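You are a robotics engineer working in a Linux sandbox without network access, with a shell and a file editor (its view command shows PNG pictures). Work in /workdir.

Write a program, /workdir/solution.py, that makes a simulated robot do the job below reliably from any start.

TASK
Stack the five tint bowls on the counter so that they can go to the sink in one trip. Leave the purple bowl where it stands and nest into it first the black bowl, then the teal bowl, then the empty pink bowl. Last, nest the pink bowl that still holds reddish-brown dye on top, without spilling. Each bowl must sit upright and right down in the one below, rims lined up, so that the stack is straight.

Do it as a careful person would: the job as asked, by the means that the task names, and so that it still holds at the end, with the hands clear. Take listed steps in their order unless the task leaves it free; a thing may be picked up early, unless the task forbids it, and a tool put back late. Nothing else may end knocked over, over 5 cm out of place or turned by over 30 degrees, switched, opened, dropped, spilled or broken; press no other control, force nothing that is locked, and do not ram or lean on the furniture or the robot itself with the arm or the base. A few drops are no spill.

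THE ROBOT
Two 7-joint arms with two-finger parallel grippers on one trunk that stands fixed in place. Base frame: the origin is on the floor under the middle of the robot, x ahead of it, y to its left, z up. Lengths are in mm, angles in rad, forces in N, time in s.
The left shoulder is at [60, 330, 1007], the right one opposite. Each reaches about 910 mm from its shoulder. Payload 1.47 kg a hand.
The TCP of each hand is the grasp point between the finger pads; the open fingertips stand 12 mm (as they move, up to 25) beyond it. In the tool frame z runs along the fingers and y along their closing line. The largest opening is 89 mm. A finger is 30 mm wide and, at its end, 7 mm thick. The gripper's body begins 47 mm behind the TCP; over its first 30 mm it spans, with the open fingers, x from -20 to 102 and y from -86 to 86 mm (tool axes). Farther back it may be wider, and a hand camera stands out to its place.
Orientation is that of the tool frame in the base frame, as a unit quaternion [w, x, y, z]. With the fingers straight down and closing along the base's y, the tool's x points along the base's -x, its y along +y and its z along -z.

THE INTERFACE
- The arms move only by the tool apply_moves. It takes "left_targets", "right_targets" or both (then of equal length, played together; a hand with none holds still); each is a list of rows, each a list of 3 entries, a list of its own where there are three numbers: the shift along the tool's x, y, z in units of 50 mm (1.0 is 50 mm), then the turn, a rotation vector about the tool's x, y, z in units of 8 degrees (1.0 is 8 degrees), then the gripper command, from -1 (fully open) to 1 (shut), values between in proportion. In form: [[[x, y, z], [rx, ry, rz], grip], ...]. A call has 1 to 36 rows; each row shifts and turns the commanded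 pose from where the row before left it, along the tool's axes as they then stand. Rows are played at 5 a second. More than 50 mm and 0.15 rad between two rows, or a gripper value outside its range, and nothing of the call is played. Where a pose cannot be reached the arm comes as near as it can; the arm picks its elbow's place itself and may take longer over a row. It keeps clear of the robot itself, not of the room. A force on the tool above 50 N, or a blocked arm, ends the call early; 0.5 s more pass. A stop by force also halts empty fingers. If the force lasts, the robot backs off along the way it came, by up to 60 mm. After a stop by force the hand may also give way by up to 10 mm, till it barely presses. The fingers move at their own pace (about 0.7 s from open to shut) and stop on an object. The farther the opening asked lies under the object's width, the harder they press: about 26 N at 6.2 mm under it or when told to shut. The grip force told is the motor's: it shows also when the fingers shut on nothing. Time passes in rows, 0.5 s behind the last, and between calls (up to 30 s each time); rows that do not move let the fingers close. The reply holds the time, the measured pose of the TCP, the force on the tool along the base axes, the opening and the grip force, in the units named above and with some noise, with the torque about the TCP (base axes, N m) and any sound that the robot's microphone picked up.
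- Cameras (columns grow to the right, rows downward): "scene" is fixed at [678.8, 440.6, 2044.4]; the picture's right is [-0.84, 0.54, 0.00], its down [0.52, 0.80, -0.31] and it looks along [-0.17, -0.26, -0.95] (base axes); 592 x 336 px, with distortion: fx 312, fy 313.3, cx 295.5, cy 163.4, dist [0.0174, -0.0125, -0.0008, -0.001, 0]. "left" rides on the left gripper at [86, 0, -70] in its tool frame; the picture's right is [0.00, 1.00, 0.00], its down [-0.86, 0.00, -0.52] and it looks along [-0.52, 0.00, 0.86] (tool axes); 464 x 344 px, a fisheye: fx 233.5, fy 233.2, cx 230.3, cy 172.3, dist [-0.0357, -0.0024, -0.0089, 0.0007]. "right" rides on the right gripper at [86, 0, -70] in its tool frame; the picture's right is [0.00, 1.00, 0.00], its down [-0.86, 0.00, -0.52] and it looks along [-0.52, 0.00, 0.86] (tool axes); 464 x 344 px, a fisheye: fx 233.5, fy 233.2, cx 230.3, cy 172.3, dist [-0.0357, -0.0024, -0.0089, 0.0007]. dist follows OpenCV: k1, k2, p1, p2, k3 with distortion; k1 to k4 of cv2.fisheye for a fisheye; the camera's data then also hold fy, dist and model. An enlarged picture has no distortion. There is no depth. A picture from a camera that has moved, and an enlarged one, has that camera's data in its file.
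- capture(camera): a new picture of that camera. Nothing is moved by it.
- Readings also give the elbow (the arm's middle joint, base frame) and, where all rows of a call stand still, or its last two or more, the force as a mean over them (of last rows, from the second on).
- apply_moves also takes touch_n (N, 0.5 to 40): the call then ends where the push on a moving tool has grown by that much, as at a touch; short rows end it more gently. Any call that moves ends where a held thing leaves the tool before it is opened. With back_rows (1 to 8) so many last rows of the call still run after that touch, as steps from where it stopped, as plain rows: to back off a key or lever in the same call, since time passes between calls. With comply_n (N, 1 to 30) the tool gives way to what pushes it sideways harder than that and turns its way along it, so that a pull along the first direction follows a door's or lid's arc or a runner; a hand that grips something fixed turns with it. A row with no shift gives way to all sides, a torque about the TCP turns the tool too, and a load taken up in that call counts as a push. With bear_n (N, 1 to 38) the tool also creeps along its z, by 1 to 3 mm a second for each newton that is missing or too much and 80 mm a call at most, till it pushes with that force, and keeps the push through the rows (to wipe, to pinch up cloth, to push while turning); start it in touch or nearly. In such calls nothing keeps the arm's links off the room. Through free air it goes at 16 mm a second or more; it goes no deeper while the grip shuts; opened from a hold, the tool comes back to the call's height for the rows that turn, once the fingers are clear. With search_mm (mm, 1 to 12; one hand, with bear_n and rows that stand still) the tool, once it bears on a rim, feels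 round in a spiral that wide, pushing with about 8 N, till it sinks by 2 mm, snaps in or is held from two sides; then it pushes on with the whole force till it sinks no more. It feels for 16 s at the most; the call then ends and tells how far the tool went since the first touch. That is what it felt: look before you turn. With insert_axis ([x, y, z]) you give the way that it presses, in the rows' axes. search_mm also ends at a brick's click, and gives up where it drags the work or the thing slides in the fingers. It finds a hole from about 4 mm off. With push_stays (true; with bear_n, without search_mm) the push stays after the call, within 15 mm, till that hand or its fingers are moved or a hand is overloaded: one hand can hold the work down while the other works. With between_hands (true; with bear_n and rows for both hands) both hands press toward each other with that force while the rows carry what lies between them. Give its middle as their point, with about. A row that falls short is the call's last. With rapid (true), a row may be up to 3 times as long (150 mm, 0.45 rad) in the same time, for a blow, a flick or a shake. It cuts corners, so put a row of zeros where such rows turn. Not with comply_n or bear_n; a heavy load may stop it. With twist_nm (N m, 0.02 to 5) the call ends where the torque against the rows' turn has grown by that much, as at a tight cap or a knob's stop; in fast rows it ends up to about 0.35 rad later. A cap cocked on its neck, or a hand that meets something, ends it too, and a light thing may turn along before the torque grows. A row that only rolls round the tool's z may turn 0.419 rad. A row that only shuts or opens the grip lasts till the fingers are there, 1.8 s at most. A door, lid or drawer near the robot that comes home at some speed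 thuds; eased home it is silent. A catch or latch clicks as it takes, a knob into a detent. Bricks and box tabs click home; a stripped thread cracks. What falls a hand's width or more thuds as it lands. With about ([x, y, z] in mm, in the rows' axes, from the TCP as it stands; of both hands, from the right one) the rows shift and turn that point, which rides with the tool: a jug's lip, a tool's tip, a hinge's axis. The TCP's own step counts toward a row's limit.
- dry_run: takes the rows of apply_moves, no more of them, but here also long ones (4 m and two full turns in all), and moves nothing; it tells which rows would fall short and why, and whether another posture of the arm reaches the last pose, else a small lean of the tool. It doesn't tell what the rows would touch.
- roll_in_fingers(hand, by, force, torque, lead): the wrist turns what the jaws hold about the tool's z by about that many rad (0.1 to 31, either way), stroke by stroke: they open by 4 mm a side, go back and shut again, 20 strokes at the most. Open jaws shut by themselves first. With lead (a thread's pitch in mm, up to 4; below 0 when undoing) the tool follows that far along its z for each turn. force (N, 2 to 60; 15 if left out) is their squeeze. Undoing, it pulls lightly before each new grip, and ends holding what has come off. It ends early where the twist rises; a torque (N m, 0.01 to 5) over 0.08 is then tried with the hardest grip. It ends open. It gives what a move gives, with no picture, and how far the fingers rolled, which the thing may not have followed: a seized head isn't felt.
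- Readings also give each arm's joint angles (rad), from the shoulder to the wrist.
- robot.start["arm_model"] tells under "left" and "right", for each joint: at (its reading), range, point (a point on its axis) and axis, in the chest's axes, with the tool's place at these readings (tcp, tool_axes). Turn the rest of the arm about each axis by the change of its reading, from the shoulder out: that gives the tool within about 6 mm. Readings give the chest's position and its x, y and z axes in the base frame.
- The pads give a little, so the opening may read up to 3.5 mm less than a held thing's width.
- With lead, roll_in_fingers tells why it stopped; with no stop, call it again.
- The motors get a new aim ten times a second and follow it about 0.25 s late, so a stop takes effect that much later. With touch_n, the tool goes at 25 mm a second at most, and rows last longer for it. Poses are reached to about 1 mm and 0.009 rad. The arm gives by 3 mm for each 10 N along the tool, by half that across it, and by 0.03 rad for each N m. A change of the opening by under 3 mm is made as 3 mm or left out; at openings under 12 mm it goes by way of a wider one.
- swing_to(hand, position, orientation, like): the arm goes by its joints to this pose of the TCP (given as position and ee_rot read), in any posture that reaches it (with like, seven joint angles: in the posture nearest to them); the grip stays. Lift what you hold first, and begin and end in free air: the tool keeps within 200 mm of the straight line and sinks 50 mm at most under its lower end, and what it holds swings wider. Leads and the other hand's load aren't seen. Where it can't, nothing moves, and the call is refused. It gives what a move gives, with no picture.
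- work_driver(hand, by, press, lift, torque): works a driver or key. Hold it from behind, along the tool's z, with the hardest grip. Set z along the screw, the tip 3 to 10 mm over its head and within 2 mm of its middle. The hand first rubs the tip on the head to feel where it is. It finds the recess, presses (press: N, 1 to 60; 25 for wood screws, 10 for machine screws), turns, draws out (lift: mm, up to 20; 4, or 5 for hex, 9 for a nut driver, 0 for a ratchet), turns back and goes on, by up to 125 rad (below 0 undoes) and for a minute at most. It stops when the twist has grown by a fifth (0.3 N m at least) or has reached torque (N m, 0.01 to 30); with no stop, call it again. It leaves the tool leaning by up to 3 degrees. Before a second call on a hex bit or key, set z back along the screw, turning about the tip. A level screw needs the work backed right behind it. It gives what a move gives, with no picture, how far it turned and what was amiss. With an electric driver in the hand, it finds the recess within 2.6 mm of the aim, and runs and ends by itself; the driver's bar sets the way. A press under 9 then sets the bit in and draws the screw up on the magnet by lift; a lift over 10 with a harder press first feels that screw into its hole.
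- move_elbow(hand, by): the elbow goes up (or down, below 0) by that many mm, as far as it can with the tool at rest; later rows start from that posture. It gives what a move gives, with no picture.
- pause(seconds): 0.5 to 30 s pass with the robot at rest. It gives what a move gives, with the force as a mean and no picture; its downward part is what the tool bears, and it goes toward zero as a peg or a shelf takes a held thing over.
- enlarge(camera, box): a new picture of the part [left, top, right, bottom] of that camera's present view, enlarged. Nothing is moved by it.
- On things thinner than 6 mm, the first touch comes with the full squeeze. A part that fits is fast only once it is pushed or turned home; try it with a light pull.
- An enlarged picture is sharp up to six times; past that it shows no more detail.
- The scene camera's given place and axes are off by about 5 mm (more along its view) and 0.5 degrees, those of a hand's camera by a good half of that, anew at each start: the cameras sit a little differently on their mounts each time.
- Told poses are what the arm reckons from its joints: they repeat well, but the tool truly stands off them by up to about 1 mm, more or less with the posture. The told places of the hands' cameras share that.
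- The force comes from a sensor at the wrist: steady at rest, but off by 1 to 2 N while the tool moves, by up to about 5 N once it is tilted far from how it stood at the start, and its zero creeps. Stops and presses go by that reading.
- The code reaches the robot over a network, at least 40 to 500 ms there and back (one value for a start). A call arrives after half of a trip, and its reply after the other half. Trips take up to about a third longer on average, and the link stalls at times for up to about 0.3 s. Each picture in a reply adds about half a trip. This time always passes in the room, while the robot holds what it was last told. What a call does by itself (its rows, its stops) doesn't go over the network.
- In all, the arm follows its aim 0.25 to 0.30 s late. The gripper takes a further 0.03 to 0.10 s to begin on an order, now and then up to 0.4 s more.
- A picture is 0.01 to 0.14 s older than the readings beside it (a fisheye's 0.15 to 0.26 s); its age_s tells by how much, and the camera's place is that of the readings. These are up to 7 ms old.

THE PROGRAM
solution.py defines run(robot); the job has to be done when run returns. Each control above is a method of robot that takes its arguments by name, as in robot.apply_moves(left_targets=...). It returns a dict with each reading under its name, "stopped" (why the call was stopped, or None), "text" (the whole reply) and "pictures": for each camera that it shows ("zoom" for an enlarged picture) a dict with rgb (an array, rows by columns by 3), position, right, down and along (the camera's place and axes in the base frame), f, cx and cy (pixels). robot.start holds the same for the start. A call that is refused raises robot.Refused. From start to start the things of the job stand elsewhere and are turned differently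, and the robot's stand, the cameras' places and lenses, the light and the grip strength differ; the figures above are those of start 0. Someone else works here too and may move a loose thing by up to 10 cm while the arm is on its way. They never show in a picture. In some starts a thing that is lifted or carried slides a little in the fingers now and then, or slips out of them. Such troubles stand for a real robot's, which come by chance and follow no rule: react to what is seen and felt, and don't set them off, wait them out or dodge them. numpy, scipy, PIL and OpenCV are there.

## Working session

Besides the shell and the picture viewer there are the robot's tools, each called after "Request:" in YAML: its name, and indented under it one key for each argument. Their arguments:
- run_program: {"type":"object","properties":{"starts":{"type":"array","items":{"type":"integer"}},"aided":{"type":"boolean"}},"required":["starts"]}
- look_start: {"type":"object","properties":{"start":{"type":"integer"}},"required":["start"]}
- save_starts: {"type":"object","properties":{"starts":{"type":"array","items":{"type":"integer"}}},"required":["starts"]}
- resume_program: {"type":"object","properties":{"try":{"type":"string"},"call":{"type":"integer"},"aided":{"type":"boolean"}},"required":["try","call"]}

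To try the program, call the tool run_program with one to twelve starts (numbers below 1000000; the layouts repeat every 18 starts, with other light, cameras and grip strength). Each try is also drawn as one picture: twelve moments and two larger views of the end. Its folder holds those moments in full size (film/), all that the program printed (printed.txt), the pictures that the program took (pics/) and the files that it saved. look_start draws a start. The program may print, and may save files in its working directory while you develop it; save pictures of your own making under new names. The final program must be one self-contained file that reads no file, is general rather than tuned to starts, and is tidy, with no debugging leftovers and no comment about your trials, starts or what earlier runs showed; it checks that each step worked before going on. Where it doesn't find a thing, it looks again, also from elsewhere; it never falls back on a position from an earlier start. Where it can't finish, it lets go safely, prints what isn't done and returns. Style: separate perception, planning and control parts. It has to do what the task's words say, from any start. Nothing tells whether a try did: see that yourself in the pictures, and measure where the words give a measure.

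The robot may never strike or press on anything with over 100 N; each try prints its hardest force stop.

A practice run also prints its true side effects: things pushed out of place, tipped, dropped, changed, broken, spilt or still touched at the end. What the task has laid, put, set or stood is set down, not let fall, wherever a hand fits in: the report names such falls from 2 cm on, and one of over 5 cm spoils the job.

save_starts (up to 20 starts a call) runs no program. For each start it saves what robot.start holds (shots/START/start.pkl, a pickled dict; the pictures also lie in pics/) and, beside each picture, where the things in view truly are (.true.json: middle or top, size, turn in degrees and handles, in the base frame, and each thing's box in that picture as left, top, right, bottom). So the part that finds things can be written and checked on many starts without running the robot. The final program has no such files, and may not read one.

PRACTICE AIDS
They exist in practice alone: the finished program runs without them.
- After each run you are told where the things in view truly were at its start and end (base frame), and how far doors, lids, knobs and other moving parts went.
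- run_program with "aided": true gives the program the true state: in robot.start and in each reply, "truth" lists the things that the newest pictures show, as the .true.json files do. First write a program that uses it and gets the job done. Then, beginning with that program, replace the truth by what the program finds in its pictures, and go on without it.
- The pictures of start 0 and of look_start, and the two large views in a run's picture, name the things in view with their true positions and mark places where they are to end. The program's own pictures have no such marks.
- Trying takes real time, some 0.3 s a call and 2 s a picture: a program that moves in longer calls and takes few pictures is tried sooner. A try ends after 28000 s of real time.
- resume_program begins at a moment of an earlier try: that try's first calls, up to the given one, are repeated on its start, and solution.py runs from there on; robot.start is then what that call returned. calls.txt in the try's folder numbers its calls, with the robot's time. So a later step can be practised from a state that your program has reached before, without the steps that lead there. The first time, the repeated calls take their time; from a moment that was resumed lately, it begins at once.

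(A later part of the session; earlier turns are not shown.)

Request:
run_program:
  starts: [19,20,21,22,23,25,27,28,29,32,33,34]
  aided: true

```text
start 19: the program ran to its end; ended at 432 s after 244 calls; force stops 0; side effects: none; picture: runs/015_start19/film.png
truly, at the start (base frame, mm): black tint bowl middle [660.0, 238.0, 936.0], turned -86.0 degrees; purple tint bowl top [698.0, 50.0, 909.0], turned 0.0 degrees; teal tint bowl middle [631.0, -221.0, 936.0], turned -136.0 degrees; black bowl top [659.0, 257.0, 909.0], turned -86.0 degrees; pink tint bowl middle [653.0, 464.0, 936.0], turned -44.0 degrees; teal bowl top [644.0, -208.0, 909.0], turned -136.0 degrees; pink tint bowl middle [631.0, -435.0, 936.0], turned -88.0 degrees; pink tint bowl top [640.0, 477.0, 909.0], turned -44.0 degrees
truly, at the end (base frame, mm): black tint bowl middle [684.0, 58.0, 950.0], turned 144.0 degrees; teal tint bowl middle [692.0, 29.0, 963.0], turned -108.0 degrees; black bowl top [699.0, 48.0, 923.0], turned 144.0 degrees; pink tint bowl middle [692.0, 64.0, 978.0], turned 108.0 degrees; teal bowl top [699.0, 48.0, 937.0], turned -108.0 degrees; pink tint bowl middle [682.0, 35.0, 992.0], turned -145.0 degrees; pink tint bowl top [699.0, 47.0, 951.0], turned 108.0 degrees; second purple clip jaw middle [808.0, 369.0, 917.0], turned to -0.0 degrees (shut 0.0, open 28.0); purple sectioning clip middle [807.0, 367.0, 910.0], turned -110.0 degrees; black tint brush middle [827.0, -325.0, 908.0], turned -86.0 degrees; first purple clip jaw middle [838.0, 229.0, 917.0], turned to -0.0 degrees (shut 0.0, open 28.0); purple sectioning clip middle [838.0, 227.0, 910.0], turned -80.0 degrees; tint drawer middle [738.0, 262.0, 770.0], slid to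 0.0 (shut 0.0, open 352.0); foil drawer middle [738.0, -163.0, 770.0], slid to 0.0 (shut 0.0, open 352.0); measuring beaker middle [880.0, 560.0, 955.0], turned -90.0 degrees; purple tint bowl middle [717.0, 48.0, 936.0], turned 1.0 degrees
truly, parts that move: foil drawer slides from 0 (shut) to 352 (open) mm: 0 at the start, 0 to 0 on the way, 0 at the end; second purple clip jaw turns from 0 (shut) to 28 (open) degrees: -0 at the start, -0 to -0 on the way, -0 at the end; first purple clip jaw turns from 0 (shut) to 28 (open) degrees: -0 at the start, -0 to -0 on the way, -0 at the end; tint drawer slides from 0 (shut) to 352 (open) mm: 0 at the start, 0 to 0 on the way, 0 at the end; color mixer start button slides from 0 (shut) to 3 (open) mm: -0 at the start, -0 to -0 on the way, -0 at the end; top perm drawer slides from 0 (shut) to 352 (open) mm: 0 at the start, 0 to 0 on the way, 0 at the end; color scale tare button slides from 0 (shut) to 2 (open) mm: -0 at the start, -0 to -0 on the way, -0 at the end; top roller drawer slides from 0 (shut) to 352 (open) mm: 0 at the start, 0 to 0 on the way, 0 at the end
Trying again: the right arm was stopped: stopped in row 6 (right hand): the held thing left the tool; the commanded pose is now the measured one.
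Trying again: the right arm fell short of its aim.
The five bowls are stacked.

start 20: the program ran to its end; ended at 413 s after 193 calls; force stops 0; side effects: none; picture: runs/015_start20/film.png
truly, at the start (base frame, mm): black tint bowl middle [689.0, 230.0, 936.0], turned 0.0 degrees; purple tint bowl top [730.0, 50.0, 909.0], turned 0.0 degrees; teal tint bowl middle [684.0, -130.0, 936.0], turned -10.0 degrees; black bowl top [670.0, 230.0, 909.0], turned 0.0 degrees; pink tint bowl middle [689.0, 527.0, 936.0], turned 139.0 degrees; teal bowl top [666.0, -127.0, 909.0], turned -10.0 degrees; pink tint bowl middle [666.0, -423.0, 936.0], turned -107.0 degrees; pink tint bowl top [703.0, 515.0, 909.0], turned 139.0 degrees
truly, at the end (base frame, mm): black tint bowl middle [715.0, 60.0, 949.0], turned 145.0 degrees; teal tint bowl middle [724.0, 32.0, 963.0], turned -107.0 degrees; black bowl top [731.0, 50.0, 923.0], turned 145.0 degrees; pink tint bowl middle [724.0, 67.0, 978.0], turned 108.0 degrees; teal bowl top [730.0, 50.0, 937.0], turned -107.0 degrees; pink tint bowl middle [715.0, 38.0, 992.0], turned -144.0 degrees; pink tint bowl top [729.0, 50.0, 951.0], turned 108.0 degrees; second purple clip jaw middle [840.0, 369.0, 917.0], turned to -0.0 degrees (shut 0.0, open 28.0); purple sectioning clip middle [839.0, 367.0, 910.0], turned -110.0 degrees; black tint brush middle [859.0, -325.0, 908.0], turned -86.0 degrees; first purple clip jaw middle [870.0, 229.0, 917.0], turned to -0.0 degrees (shut 0.0, open 28.0)
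truly, parts that move: second purple clip jaw turns from 0 (shut) to 28 (open) degrees: -0 at the start, -0 to -0 on the way, -0 at the end; first purple clip jaw turns from 0 (shut) to 28 (open) degrees: -0 at the start, -0 to -0 on the way, -0 at the end; tint drawer slides from 0 (shut) to 352 (open) mm: 0 at the start, 0 to 0 on the way, 0 at the end; foil drawer slides from 0 (shut) to 352 (open) mm: 0 at the start, 0 to 0 on the way, 0 at the end; color mixer start button slides from 0 (shut) to 3 (open) mm: -0 at the start, -0 to -0 on the way, -0 at the end; color scale tare button slides from 0 (shut) to 2 (open) mm: -0 at the start, -0 to -0 on the way, -0 at the end; top roller drawer slides from 0 (shut) to 352 (open) mm: 0 at the start, 0 to 0 on the way, 0 at the end; top perm drawer slides from 0 (shut) to 352 (open) mm: 0 at the start, 0 to 0 on the way, 0 at the end
The five bowls are stacked.

start 21: the program ran to its end; ended at 512 s after 283 calls; force stops 0; side effects: none; picture: runs/015_start21/film.png
truly, at the start (base frame, mm): black tint bowl middle [658.0, 218.0, 936.0], turned 99.0 degrees; purple tint bowl top [706.0, -27.0, 909.0], turned -88.0 degrees; teal tint bowl middle [609.0, -241.0, 936.0], turned -23.0 degrees; black bowl top [661.0, 200.0, 909.0], turned 99.0 degrees; pink tint bowl middle [579.0, 431.0, 936.0], turned -72.0 degrees; teal bowl top [592.0, -234.0, 909.0], turned -23.0 degrees; pink tint bowl middle [661.0, -486.0, 936.0], turned -34.0 degrees; pink tint bowl top [573.0, 449.0, 909.0], turned -72.0 degrees; purple tint bowl middle [707.0, -46.0, 936.0], turned -88.0 degrees
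truly, at the end (base frame, mm): black tint bowl middle [695.0, -12.0, 950.0], turned 128.0 degrees; teal tint bowl middle [695.0, -42.0, 962.0], turned -124.0 degrees; black bowl top [706.0, -25.0, 923.0], turned 128.0 degrees; pink tint bowl middle [694.0, -13.0, 978.0], turned 128.0 degrees; teal bowl top [707.0, -26.0, 937.0], turned -124.0 degrees; pink tint bowl middle [695.0, -43.0, 992.0], turned -125.0 degrees; pink tint bowl top [706.0, -27.0, 951.0], turned 128.0 degrees; second purple clip jaw middle [800.0, 280.0, 917.0], turned to -0.0 degrees (shut 0.0, open 28.0); purple sectioning clip middle [799.0, 278.0, 910.0], turned -110.0 degrees; black tint brush middle [819.0, -414.0, 908.0], turned -86.0 degrees; tint drawer middle [688.0, 212.0, 770.0], slid to 0.0 (shut 0.0, open 352.0); measuring beaker middle [830.0, 510.0, 955.0], turned -90.0 degrees; foil drawer middle [687.0, -213.0, 770.0], slid to 0.0 (shut 0.0, open 352.0); first purple clip jaw middle [830.0, 140.0, 917.0], turned to -0.0 degrees (shut 0.0, open 28.0); purple sectioning clip middle [830.0, 138.0, 910.0], turned -80.0 degrees; pink tail comb middle [810.0, -104.0, 907.0], turned -95.0 degrees
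truly, parts that move: foil drawer slides from 0 (shut) to 352 (open) mm: 0 at the start, 0 to 0 on the way, 0 at the end; second purple clip jaw turns from 0 (shut) to 28 (open) degrees: -0 at the start, -0 to -0 on the way, -0 at the end; tint drawer slides from 0 (shut) to 352 (open) mm: 0 at the start, 0 to 0 on the way, 0 at the end; first purple clip jaw turns from 0 (shut) to 28 (open) degrees: -0 at the start, -0 to -0 on the way, -0 at the end; color mixer start button slides from 0 (shut) to 3 (open) mm: -0 at the start, -0 to -0 on the way, -0 at the end; color scale tare button slides from 0 (shut) to 2 (open) mm: -0 at the start, -0 to -0 on the way, -0 at the end; top roller drawer slides from 0 (shut) to 352 (open) mm: 0 at the start, 0 to 0 on the way, 0 at the end; top perm drawer slides from 0 (shut) to 352 (open) mm: 0 at the start, 0 to 0 on the way, 0 at the end
Trying again: the pink bowl doesn't go down into the stack.
The five bowls are stacked.

start 22: the program ran to its end; ended at 368 s after 213 calls; force stops 0; side effects: none; picture: runs/015_start22/film.png
truly, at the start (base frame, mm): black tint bowl middle [683.0, 219.0, 936.0], turned -2.0 degrees; purple tint bowl top [771.0, 50.0, 909.0], turned 0.0 degrees; teal tint bowl middle [729.0, -140.0, 936.0], turned 0.0 degrees; black bowl top [664.0, 220.0, 909.0], turned -2.0 degrees; pink tint bowl middle [636.0, 452.0, 936.0], turned -46.0 degrees; teal bowl top [711.0, -140.0, 909.0], turned 0.0 degrees; pink tint bowl middle [738.0, -306.0, 936.0], turned 166.0 degrees; pink tint bowl top [623.0, 465.0, 909.0], turned -46.0 degrees
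truly, at the end (base frame, mm): black tint bowl middle [754.0, 57.0, 949.0], turned 145.0 degrees; teal tint bowl middle [754.0, 35.0, 963.0], turned -143.0 degrees; black bowl top [770.0, 46.0, 923.0], turned 145.0 degrees; pink tint bowl middle [763.0, 64.0, 977.0], turned 108.0 degrees; teal bowl top [770.0, 46.0, 937.0], turned -143.0 degrees; pink tint bowl middle [753.0, 35.0, 991.0], turned -144.0 degrees; pink tint bowl top [770.0, 46.0, 951.0], turned 108.0 degrees; second purple clip jaw middle [881.0, 369.0, 917.0], turned to -0.0 degrees (shut 0.0, open 28.0); purple sectioning clip middle [880.0, 367.0, 910.0], turned -110.0 degrees; tint drawer middle [738.0, 262.0, 770.0], slid to 0.0 (shut 0.0, open 352.0); foil drawer middle [738.0, -163.0, 770.0], slid to 0.0 (shut 0.0, open 352.0); measuring beaker middle [880.0, 560.0, 955.0], turned -90.0 degrees; black tint brush middle [900.0, -325.0, 908.0], turned -86.0 degrees
truly, parts that move: foil drawer slides from 0 (shut) to 352 (open) mm: 0 at the start, 0 to 0 on the way, 0 at the end; first purple clip jaw turns from 0 (shut) to 28 (open) degrees: -0 at the start, -0 to -0 on the way, -0 at the end; tint drawer slides from 0 (shut) to 352 (open) mm: 0 at the start, 0 to 0 on the way, 0 at the end; second purple clip jaw turns from 0 (shut) to 28 (open) degrees: -0 at the start, -0 to -0 on the way, -0 at the end; color mixer start button slides from 0 (shut) to 3 (open) mm: -0 at the start, -0 to -0 on the way, -0 at the end; color scale tare button slides from 0 (shut) to 2 (open) mm: -0 at the start, -0 to -0 on the way, -0 at the end; top roller drawer slides from 0 (shut) to 352 (open) mm: 0 at the start, 0 to 0 on the way, 0 at the end; color mixer whisk turns from 0 (shut) to 360 (open) degrees: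 -0 at the start, -0 to -0 on the way, -0 at the end
The five bowls are stacked.

start 23: the program ran to its end; ended at 453 s after 270 calls; force stops 0; side effects: none; picture: runs/015_start23/film.png
truly, at the start (base frame, mm): black tint bowl middle [636.0, 254.0, 936.0], turned 36.0 degrees; purple tint bowl top [740.0, 19.0, 909.0], turned 0.0 degrees; teal tint bowl middle [699.0, -174.0, 936.0], turned 165.0 degrees; black bowl top [621.0, 243.0, 909.0], turned 36.0 degrees; pink tint bowl middle [711.0, 520.0, 936.0], turned 77.0 degrees; teal bowl top [717.0, -179.0, 909.0], turned 165.0 degrees; pink tint bowl middle [703.0, -413.0, 936.0], turned -25.0 degrees; pink tint bowl top [707.0, 502.0, 909.0], turned 77.0 degrees
truly, at the end (base frame, mm): black tint bowl middle [736.0, 34.0, 950.0], turned 108.0 degrees; teal tint bowl middle [736.0, -1.0, 963.0], turned -108.0 degrees; black bowl top [742.0, 18.0, 923.0], turned 108.0 degrees; pink tint bowl middle [726.0, 27.0, 978.0], turned 144.0 degrees; teal bowl top [742.0, 17.0, 937.0], turned -108.0 degrees; pink tint bowl middle [726.0, 5.0, 992.0], turned -144.0 degrees; pink tint bowl top [741.0, 16.0, 951.0], turned 144.0 degrees; second purple clip jaw middle [850.0, 338.0, 917.0], turned to -0.0 degrees (shut 0.0, open 28.0); purple sectioning clip middle [849.0, 336.0, 910.0], turned -110.0 degrees; tint drawer middle [738.0, 262.0, 770.0], slid to 0.0 (shut 0.0, open 352.0); black tint brush middle [869.0, -356.0, 908.0], turned -86.0 degrees; foil drawer middle [738.0, -163.0, 770.0], slid to 0.0 (shut 0.0, open 352.0); measuring beaker middle [880.0, 560.0, 955.0], turned -90.0 degrees
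truly, parts that move: foil drawer slides from 0 (shut) to 352 (open) mm: 0 at the start, 0 to 0 on the way, 0 at the end; second purple clip jaw turns from 0 (shut) to 28 (open) degrees: -0 at the start, -0 to -0 on the way, -0 at the end; first purple clip jaw turns from 0 (shut) to 28 (open) degrees: -0 at the start, -0 to -0 on the way, -0 at the end; tint drawer slides from 0 (shut) to 352 (open) mm: 0 at the start, 0 to 0 on the way, 0 at the end; color scale tare button slides from 0 (shut) to 2 (open) mm: -0 at the start, -0 to -0 on the way, -0 at the end; color mixer start button slides from 0 (shut) to 3 (open) mm: -0 at the start, -0 to -0 on the way, -0 at the end; top roller drawer slides from 0 (shut) to 352 (open) mm: 0 at the start, 0 to 0 on the way, 0 at the end; top perm drawer slides from 0 (shut) to 352 (open) mm: 0 at the start, 0 to 0 on the way, 0 at the end
Trying again: the right arm fell short of its aim.
Trying again: the right arm fell short of its aim.
Trying again: the right arm fell short of its aim.
The five bowls are stacked.

start 25: the program ran to its end; ended at 435 s after 222 calls; force stops 0; side effects: none; picture: runs/015_start25/film.png
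truly, at the start (base frame, mm): black tint bowl middle [680.0, 180.0, 936.0], turned 0.0 degrees; purple tint bowl top [721.0, 0.0, 909.0], turned 0.0 degrees; teal tint bowl middle [679.0, -190.0, 936.0], turned 0.0 degrees; black bowl top [661.0, 180.0, 909.0], turned 0.0 degrees; pink tint bowl middle [668.0, 384.0, 936.0], turned 174.0 degrees; teal bowl top [661.0, -190.0, 909.0], turned 0.0 degrees; pink tint bowl middle [683.0, -371.0, 936.0], turned -161.0 degrees; pink tint bowl top [686.0, 382.0, 909.0], turned 174.0 degrees
truly, at the end (base frame, mm): black tint bowl middle [715.0, 14.0, 949.0], turned 109.0 degrees; teal tint bowl middle [715.0, -22.0, 963.0], turned -107.0 degrees; black bowl top [722.0, -4.0, 923.0], turned 109.0 degrees; pink tint bowl middle [705.0, 6.0, 978.0], turned 145.0 degrees; teal bowl top [722.0, -3.0, 937.0], turned -107.0 degrees; pink tint bowl middle [705.0, -17.0, 992.0], turned -143.0 degrees; pink tint bowl top [721.0, -3.0, 951.0], turned 145.0 degrees; second purple clip jaw middle [831.0, 319.0, 917.0], turned to -0.0 degrees (shut 0.0, open 28.0); purple sectioning clip middle [830.0, 317.0, 910.0], turned -110.0 degrees; black tint brush middle [850.0, -375.0, 908.0], turned -86.0 degrees; first purple clip jaw middle [861.0, 179.0, 917.0], turned to -0.0 degrees (shut 0.0, open 28.0); purple sectioning clip middle [861.0, 177.0, 910.0], turned -80.0 degrees
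truly, parts that move: second purple clip jaw turns from 0 (shut) to 28 (open) degrees: -0 at the start, -0 to -0 on the way, -0 at the end; first purple clip jaw turns from 0 (shut) to 28 (open) degrees: -0 at the start, -0 to -0 on the way, -0 at the end; tint drawer slides from 0 (shut) to 352 (open) mm: 0 at the start, 0 to 0 on the way, 0 at the end; foil drawer slides from 0 (shut) to 352 (open) mm: 0 at the start, 0 to 0 on the way, 0 at the end; color mixer start button slides from 0 (shut) to 3 (open) mm: -0 at the start, -0 to -0 on the way, -0 at the end; color scale tare button slides from 0 (shut) to 2 (open) mm: -0 at the start, -0 to -0 on the way, -0 at the end; top roller drawer slides from 0 (shut) to 352 (open) mm: 0 at the start, 0 to 0 on the way, 0 at the end; top perm drawer slides from 0 (shut) to 352 (open) mm: 0 at the start, 0 to 0 on the way, 0 at the end
Trying again: the black bowl isn't as it was seen before.
The five bowls are stacked.

start 27: the program ran to its end; ended at 609 s after 297 calls; force stops 0; side effects: none; picture: runs/015_start27/film.png
truly, at the start (base frame, mm): black tint bowl middle [702.0, 194.0, 936.0], turned -1.0 degrees; purple tint bowl top [740.0, -4.0, 909.0], turned 0.0 degrees; teal tint bowl middle [704.0, -214.0, 936.0], turned -74.0 degrees; black bowl top [683.0, 194.0, 909.0], turned -1.0 degrees; pink tint bowl middle [700.0, 378.0, 936.0], turned -70.0 degrees; teal bowl top [699.0, -196.0, 909.0], turned -74.0 degrees; pink tint bowl middle [703.0, -468.0, 936.0], turned 85.0 degrees; pink tint bowl top [694.0, 396.0, 909.0], turned -70.0 degrees
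truly, at the end (base frame, mm): black tint bowl middle [735.0, 8.0, 950.0], turned 111.0 degrees; teal tint bowl middle [728.0, -21.0, 963.0], turned -141.0 degrees; black bowl top [741.0, -9.0, 923.0], turned 111.0 degrees; pink tint bowl middle [727.0, 1.0, 978.0], turned 145.0 degrees; teal bowl top [742.0, -9.0, 937.0], turned -141.0 degrees; pink tint bowl middle [737.0, -27.0, 992.0], turned -107.0 degrees; pink tint bowl top [742.0, -9.0, 951.0], turned 145.0 degrees; second purple clip jaw middle [850.0, 315.0, 917.0], turned to -0.0 degrees (shut 0.0, open 28.0); purple sectioning clip middle [849.0, 313.0, 910.0], turned -110.0 degrees; tint drawer middle [738.0, 262.0, 770.0], slid to 0.0 (shut 0.0, open 352.0); black tint brush middle [869.0, -379.0, 908.0], turned -86.0 degrees
truly, parts that move: foil drawer slides from 0 (shut) to 352 (open) mm: 0 at the start, 0 to 0 on the way, 0 at the end; second purple clip jaw turns from 0 (shut) to 28 (open) degrees: -0 at the start, -0 to -0 on the way, -0 at the end; first purple clip jaw turns from 0 (shut) to 28 (open) degrees: -0 at the start, -0 to -0 on the way, -0 at the end; tint drawer slides from 0 (shut) to 352 (open) mm: 0 at the start, 0 to 0 on the way, 0 at the end; color mixer start button slides from 0 (shut) to 3 (open) mm: -0 at the start, -0 to -0 on the way, -0 at the end; color scale tare button slides from 0 (shut) to 2 (open) mm: -0 at the start, -0 to -0 on the way, -0 at the end; color mixer whisk turns from 0 (shut) to 360 (open) degrees: -0 at the start, -0 to -0 on the way, -0 at the end; top perm drawer slides from 0 (shut) to 352 (open) mm: 0 at the start, 0 to 0 on the way, 0 at the end
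Trying again: the black bowl has swung down in the fingers.
Trying again: the pink bowl has swung down in the fingers.
The five bowls are stacked.

start 28: the program ran to its end; ended at 324 s after 177 calls; force stops 0; side effects: none; picture: runs/015_start28/film.png
truly, at the start (base frame, mm): black tint bowl middle [630.0, 296.0, 936.0], turned 77.0 degrees; purple tint bowl top [689.0, 50.0, 909.0], turned 0.0 degrees; teal tint bowl middle [639.0, -133.0, 936.0], turned -111.0 degrees; black bowl top [626.0, 278.0, 909.0], turned 77.0 degrees; pink tint bowl middle [684.0, 531.0, 936.0], turned 0.0 degrees; teal bowl top [646.0, -116.0, 909.0], turned -111.0 degrees; pink tint bowl middle [603.0, -395.0, 936.0], turned 95.0 degrees; pink tint bowl top [665.0, 531.0, 909.0], turned 0.0 degrees; purple tint bowl middle [708.0, 50.0, 936.0], turned 0.0 degrees
truly, at the end (base frame, mm): black tint bowl middle [681.0, 64.0, 949.0], turned 110.0 degrees; teal tint bowl middle [682.0, 29.0, 964.0], turned -107.0 degrees; black bowl top [688.0, 46.0, 923.0], turned 110.0 degrees; pink tint bowl middle [672.0, 57.0, 977.0], turned 145.0 degrees; teal bowl top [687.0, 46.0, 937.0], turned -107.0 degrees; pink tint bowl middle [672.0, 36.0, 992.0], turned -143.0 degrees; pink tint bowl top [687.0, 47.0, 951.0], turned 145.0 degrees; second purple clip jaw middle [799.0, 369.0, 917.0], turned to -0.0 degrees (shut 0.0, open 28.0); purple sectioning clip middle [798.0, 367.0, 910.0], turned -110.0 degrees; black tint brush middle [818.0, -325.0, 908.0], turned -86.0 degrees; first purple clip jaw middle [829.0, 229.0, 917.0], turned to -0.0 degrees (shut 0.0, open 28.0); purple sectioning clip middle [829.0, 227.0, 910.0], turned -80.0 degrees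; tint drawer middle [738.0, 262.0, 770.0], slid to 0.0 (shut 0.0, open 352.0); foil drawer middle [738.0, -163.0, 770.0], slid to 0.0 (shut 0.0, open 352.0); measuring beaker middle [880.0, 560.0, 955.0], turned -90.0 degrees; purple tint bowl middle [706.0, 46.0, 936.0], turned 1.0 degrees
truly, parts that move: foil drawer slides from 0 (shut) to 352 (open) mm: 0 at the start, 0 to 0 on the way, 0 at the end; second purple clip jaw turns from 0 (shut) to 28 (open) degrees: -0 at the start, -0 to -0 on the way, -0 at the end; first purple clip jaw turns from 0 (shut) to 28 (open) degrees: -0 at the start, -0 to -0 on the way, -0 at the end; tint drawer slides from 0 (shut) to 352 (open) mm: 0 at the start, 0 to 0 on the way, 0 at the end; color mixer start button slides from 0 (shut) to 3 (open) mm: -0 at the start, -0 to -0 on the way, -0 at the end; color scale tare button slides from 0 (shut) to 2 (open) mm: -0 at the start, -0 to -0 on the way, -0 at the end; top roller drawer slides from 0 (shut) to 352 (open) mm: 0 at the start, 0 to 0 on the way, 0 at the end
The five bowls are stacked.

start 29: the program ran to its end; ended at 373 s after 209 calls; force stops 0; side effects: none; picture: runs/015_start29/film.png
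truly, at the start (base frame, mm): black tint bowl middle [667.0, 180.0, 936.0], turned 0.0 degrees; purple tint bowl top [708.0, 0.0, 909.0], turned 0.0 degrees; teal tint bowl middle [678.0, -210.0, 936.0], turned 104.0 degrees; black bowl top [648.0, 180.0, 909.0], turned 0.0 degrees; pink tint bowl middle [668.0, 388.0, 936.0], turned 90.0 degrees; teal bowl top [683.0, -228.0, 909.0], turned 104.0 degrees; pink tint bowl middle [686.0, -446.0, 936.0], turned -42.0 degrees; pink tint bowl top [668.0, 370.0, 909.0], turned 90.0 degrees
truly, at the end (base frame, mm): black tint bowl middle [703.0, 20.0, 950.0], turned 108.0 degrees; teal tint bowl middle [703.0, -16.0, 963.0], turned -108.0 degrees; black bowl top [709.0, 2.0, 923.0], turned 108.0 degrees; pink tint bowl middle [694.0, 13.0, 978.0], turned 143.0 degrees; teal bowl top [709.0, 3.0, 937.0], turned -108.0 degrees; pink tint bowl middle [693.0, -9.0, 992.0], turned -145.0 degrees; pink tint bowl top [708.0, 2.0, 951.0], turned 143.0 degrees; second purple clip jaw middle [818.0, 319.0, 917.0], turned to -0.0 degrees (shut 0.0, open 28.0); purple sectioning clip middle [817.0, 317.0, 910.0], turned -110.0 degrees; black tint brush middle [837.0, -375.0, 908.0], turned -86.0 degrees; first purple clip jaw middle [848.0, 179.0, 917.0], turned to -0.0 degrees (shut 0.0, open 28.0); purple sectioning clip middle [848.0, 177.0, 910.0], turned -80.0 degrees; purple tint bowl middle [727.0, 2.0, 936.0], turned 0.0 degrees
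truly, parts that move: second purple clip jaw turns from 0 (shut) to 28 (open) degrees: -0 at the start, -0 to -0 on the way, -0 at the end; first purple clip jaw turns from 0 (shut) to 28 (open) degrees: -0 at the start, -0 to -0 on the way, -0 at the end; tint drawer slides from 0 (shut) to 352 (open) mm: 0 at the start, 0 to 0 on the way, 0 at the end; foil drawer slides from 0 (shut) to 352 (open) mm: 0 at the start, 0 to 0 on the way, 0 at the end; color mixer start button slides from 0 (shut) to 3 (open) mm: -0 at the start, -0 to -0 on the way, -0 at the end; color scale tare button slides from 0 (shut) to 2 (open) mm: -0 at the start, -0 to -0 on the way, -0 at the end; top roller drawer slides from 0 (shut) to 352 (open) mm: 0 at the start, 0 to 0 on the way, 0 at the end; top perm drawer slides from 0 (shut) to 352 (open) mm: 0 at the start, 0 to 0 on the way, 0 at the end
The five bowls are stacked.

start 32: the program ran to its end; ended at 305 s after 179 calls; force stops 0; side effects: none; picture: runs/015_start32/film.png
truly, at the start (base frame, mm): black tint bowl middle [664.0, 246.0, 936.0], turned -11.0 degrees; purple tint bowl top [743.0, 51.0, 909.0], turned -162.0 degrees; teal tint bowl middle [709.0, -140.0, 936.0], turned -167.0 degrees; black bowl top [646.0, 249.0, 909.0], turned -11.0 degrees; pink tint bowl middle [617.0, 491.0, 936.0], turned -81.0 degrees; teal bowl top [727.0, -136.0, 909.0], turned -167.0 degrees; pink tint bowl middle [698.0, -327.0, 936.0], turned -162.0 degrees; pink tint bowl top [614.0, 509.0, 909.0], turned -81.0 degrees
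truly, at the end (base frame, mm): black tint bowl middle [733.0, 62.0, 950.0], turned 124.0 degrees; teal tint bowl middle [732.0, 31.0, 963.0], turned -127.0 degrees; black bowl top [744.0, 47.0, 923.0], turned 124.0 degrees; pink tint bowl middle [733.0, 61.0, 978.0], turned 124.0 degrees; teal bowl top [743.0, 47.0, 937.0], turned -127.0 degrees; pink tint bowl middle [732.0, 30.0, 992.0], turned -127.0 degrees; pink tint bowl top [743.0, 46.0, 951.0], turned 124.0 degrees; second purple clip jaw middle [850.0, 383.0, 917.0], turned to -0.0 degrees (shut 0.0, open 28.0); purple sectioning clip middle [849.0, 381.0, 910.0], turned -110.0 degrees; tint drawer middle [738.0, 312.0, 770.0], slid to 0.0 (shut 0.0, open 352.0); black tint brush middle [869.0, -312.0, 908.0], turned -86.0 degrees; foil drawer middle [738.0, -113.0, 770.0], slid to 0.0 (shut 0.0, open 352.0)
truly, parts that move: foil drawer slides from 0 (shut) to 352 (open) mm: 0 at the start, 0 to 0 on the way, 0 at the end; second purple clip jaw turns from 0 (shut) to 28 (open) degrees: -0 at the start, -0 to -0 on the way, -0 at the end; first purple clip jaw turns from 0 (shut) to 28 (open) degrees: -0 at the start, -0 to -0 on the way, -0 at the end; tint drawer slides from 0 (shut) to 352 (open) mm: 0 at the start, 0 to 0 on the way, 0 at the end; color mixer start button slides from 0 (shut) to 3 (open) mm: -0 at the start, -0 to -0 on the way, -0 at the end; color scale tare button slides from 0 (shut) to 2 (open) mm: -0 at the start, -0 to -0 on the way, -0 at the end; top perm drawer slides from 0 (shut) to 352 (open) mm: 0 at the start, 0 to 0 on the way, 0 at the end
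The five bowls are stacked.

start 33: the program ran to its end; ended at 493 s after 262 calls; force stops 0; side effects: none; picture: runs/015_start33/film.png
truly, at the start (base frame, mm): black tint bowl middle [601.0, 266.0, 936.0], turned 19.0 degrees; purple tint bowl top [611.0, 31.0, 909.0], turned -7.0 degrees; teal tint bowl middle [596.0, -140.0, 936.0], turned 0.0 degrees; black bowl top [584.0, 260.0, 909.0], turned 19.0 degrees; pink tint bowl middle [594.0, 510.0, 936.0], turned 66.0 degrees; teal bowl top [577.0, -140.0, 909.0], turned 0.0 degrees; pink tint bowl middle [597.0, -369.0, 936.0], turned -90.0 degrees; pink tint bowl top [586.0, 493.0, 909.0], turned 66.0 degrees; purple tint bowl middle [629.0, 29.0, 936.0], turned -7.0 degrees
truly, at the end (base frame, mm): black tint bowl middle [596.0, 43.0, 949.0], turned 138.0 degrees; purple tint bowl top [610.0, 30.0, 909.0], turned -7.0 degrees; teal tint bowl middle [602.0, 14.0, 964.0], turned -115.0 degrees; black bowl top [611.0, 30.0, 923.0], turned 138.0 degrees; pink tint bowl middle [606.0, 49.0, 978.0], turned 101.0 degrees; teal bowl top [610.0, 30.0, 937.0], turned -115.0 degrees; pink tint bowl middle [597.0, -369.0, 936.0], turned -90.0 degrees; pink tint bowl top [610.0, 31.0, 951.0], turned 101.0 degrees; second purple clip jaw middle [747.0, 370.0, 917.0], turned to -0.0 degrees (shut 0.0, open 28.0); black tint brush middle [766.0, -325.0, 908.0], turned -86.0 degrees; first purple clip jaw middle [777.0, 229.0, 917.0], turned to -0.0 degrees (shut 0.0, open 28.0); purple sectioning clip middle [777.0, 228.0, 910.0], turned -80.0 degrees; tint drawer middle [688.0, 262.0, 770.0], slid to 0.0 (shut 0.0, open 352.0); measuring beaker middle [830.0, 560.0, 955.0], turned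 -90.0 degrees; foil drawer middle [688.0, -163.0, 770.0], slid to 0.0 (shut 0.0, open 352.0); purple tint bowl middle [629.0, 28.0, 936.0], turned -7.0 degrees
truly, parts that move: foil drawer slides from 0 (shut) to 352 (open) mm: 0 at the start, 0 to 0 on the way, 0 at the end; second purple clip jaw turns from 0 (shut) to 28 (open) degrees: -0 at the start, -0 to -0 on the way, -0 at the end; first purple clip jaw turns from 0 (shut) to 28 (open) degrees: -0 at the start, -0 to -0 on the way, -0 at the end; tint drawer slides from 0 (shut) to 352 (open) mm: 0 at the start, 0 to 0 on the way, 0 at the end; color scale tare button slides from 0 (shut) to 2 (open) mm: -0 at the start, -0 to -0 on the way, -0 at the end; top roller drawer slides from 0 (shut) to 352 (open) mm: 0 at the start, 0 to 0 on the way, 0 at the end; color mixer start button slides from 0 (shut) to 3 (open) mm: -0 at the start, -0 to -0 on the way, -0 at the end
Trying again: the pink bowl has moved.
Trying again: the pink bowl has moved.
Trying again: the pink bowl has moved.
Trying again: the pink bowl has moved.
Trying again: the pink bowl has moved.
Trying again: the pink bowl has moved.
Trying again: the pink bowl has moved.
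Trying again: the pink bowl has moved.
Trying again: the pink bowl has moved.
Trying again: the pink bowl has moved.
Not done: the pink bowl couldn't be nested. Still to nest: pink, dye.

start 34: the program ran to its end; ended at 297 s after 178 calls; force stops 0; side effects: none; picture: runs/015_start34/film.png
truly, at the start (base frame, mm): black tint bowl middle [599.0, 169.0, 936.0], turned 164.0 degrees; purple tint bowl top [630.0, 0.0, 909.0], turned 0.0 degrees; teal tint bowl middle [607.0, -188.0, 936.0], turned -1.0 degrees; black bowl top [617.0, 164.0, 909.0], turned 164.0 degrees; pink tint bowl middle [589.0, 407.0, 936.0], turned -101.0 degrees; teal bowl top [589.0, -188.0, 909.0], turned -1.0 degrees; pink tint bowl middle [605.0, -420.0, 936.0], turned -118.0 degrees; pink tint bowl top [592.0, 425.0, 909.0], turned -101.0 degrees; purple tint bowl middle [649.0, 0.0, 936.0], turned 0.0 degrees
truly, at the end (base frame, mm): black tint bowl middle [623.0, 18.0, 950.0], turned 107.0 degrees; teal tint bowl middle [622.0, -18.0, 963.0], turned -109.0 degrees; black bowl top [629.0, 1.0, 923.0], turned 107.0 degrees; pink tint bowl middle [613.0, 10.0, 978.0], turned 144.0 degrees; teal bowl top [628.0, 1.0, 937.0], turned -109.0 degrees; pink tint bowl middle [613.0, -11.0, 992.0], turned -145.0 degrees; pink tint bowl top [629.0, 0.0, 951.0], turned 144.0 degrees; second purple clip jaw middle [740.0, 319.0, 917.0], turned to -0.0 degrees (shut 0.0, open 28.0); purple sectioning clip middle [739.0, 318.0, 910.0], turned -110.0 degrees; black tint brush middle [759.0, -375.0, 908.0], turned -86.0 degrees; first purple clip jaw middle [770.0, 179.0, 917.0], turned to -0.0 degrees (shut 0.0, open 28.0); purple sectioning clip middle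 [770.0, 177.0, 910.0], turned -80.0 degrees; measuring beaker middle [830.0, 510.0, 955.0], turned -90.0 degrees; foil drawer middle [687.0, -213.0, 770.0], slid to 0.0 (shut 0.0, open 352.0); tint drawer middle [688.0, 212.0, 770.0], slid to 0.0 (shut 0.0, open 352.0); pink tail comb middle [750.0, -65.0, 907.0], turned -95.0 degrees
truly, parts that move: foil drawer slides from 0 (shut) to 352 (open) mm: 0 at the start, 0 to 0 on the way, 0 at the end; second purple clip jaw turns from 0 (shut) to 28 (open) degrees: -0 at the start, -0 to -0 on the way, -0 at the end; first purple clip jaw turns from 0 (shut) to 28 (open) degrees: -0 at the start, -0 to -0 on the way, -0 at the end; tint drawer slides from 0 (shut) to 352 (open) mm: 0 at the start, 0 to 0 on the way, 0 at the end; color scale tare button slides from 0 (shut) to 2 (open) mm: -0 at the start, -0 to -0 on the way, -0 at the end; color mixer start button slides from 0 (shut) to 3 (open) mm: -0 at the start, -0 to -0 on the way, -0 at the end; top perm drawer slides from 0 (shut) to 352 (open) mm: 0 at the start, 0 to 0 on the way, 0 at the end
The five bowls are stacked.
```

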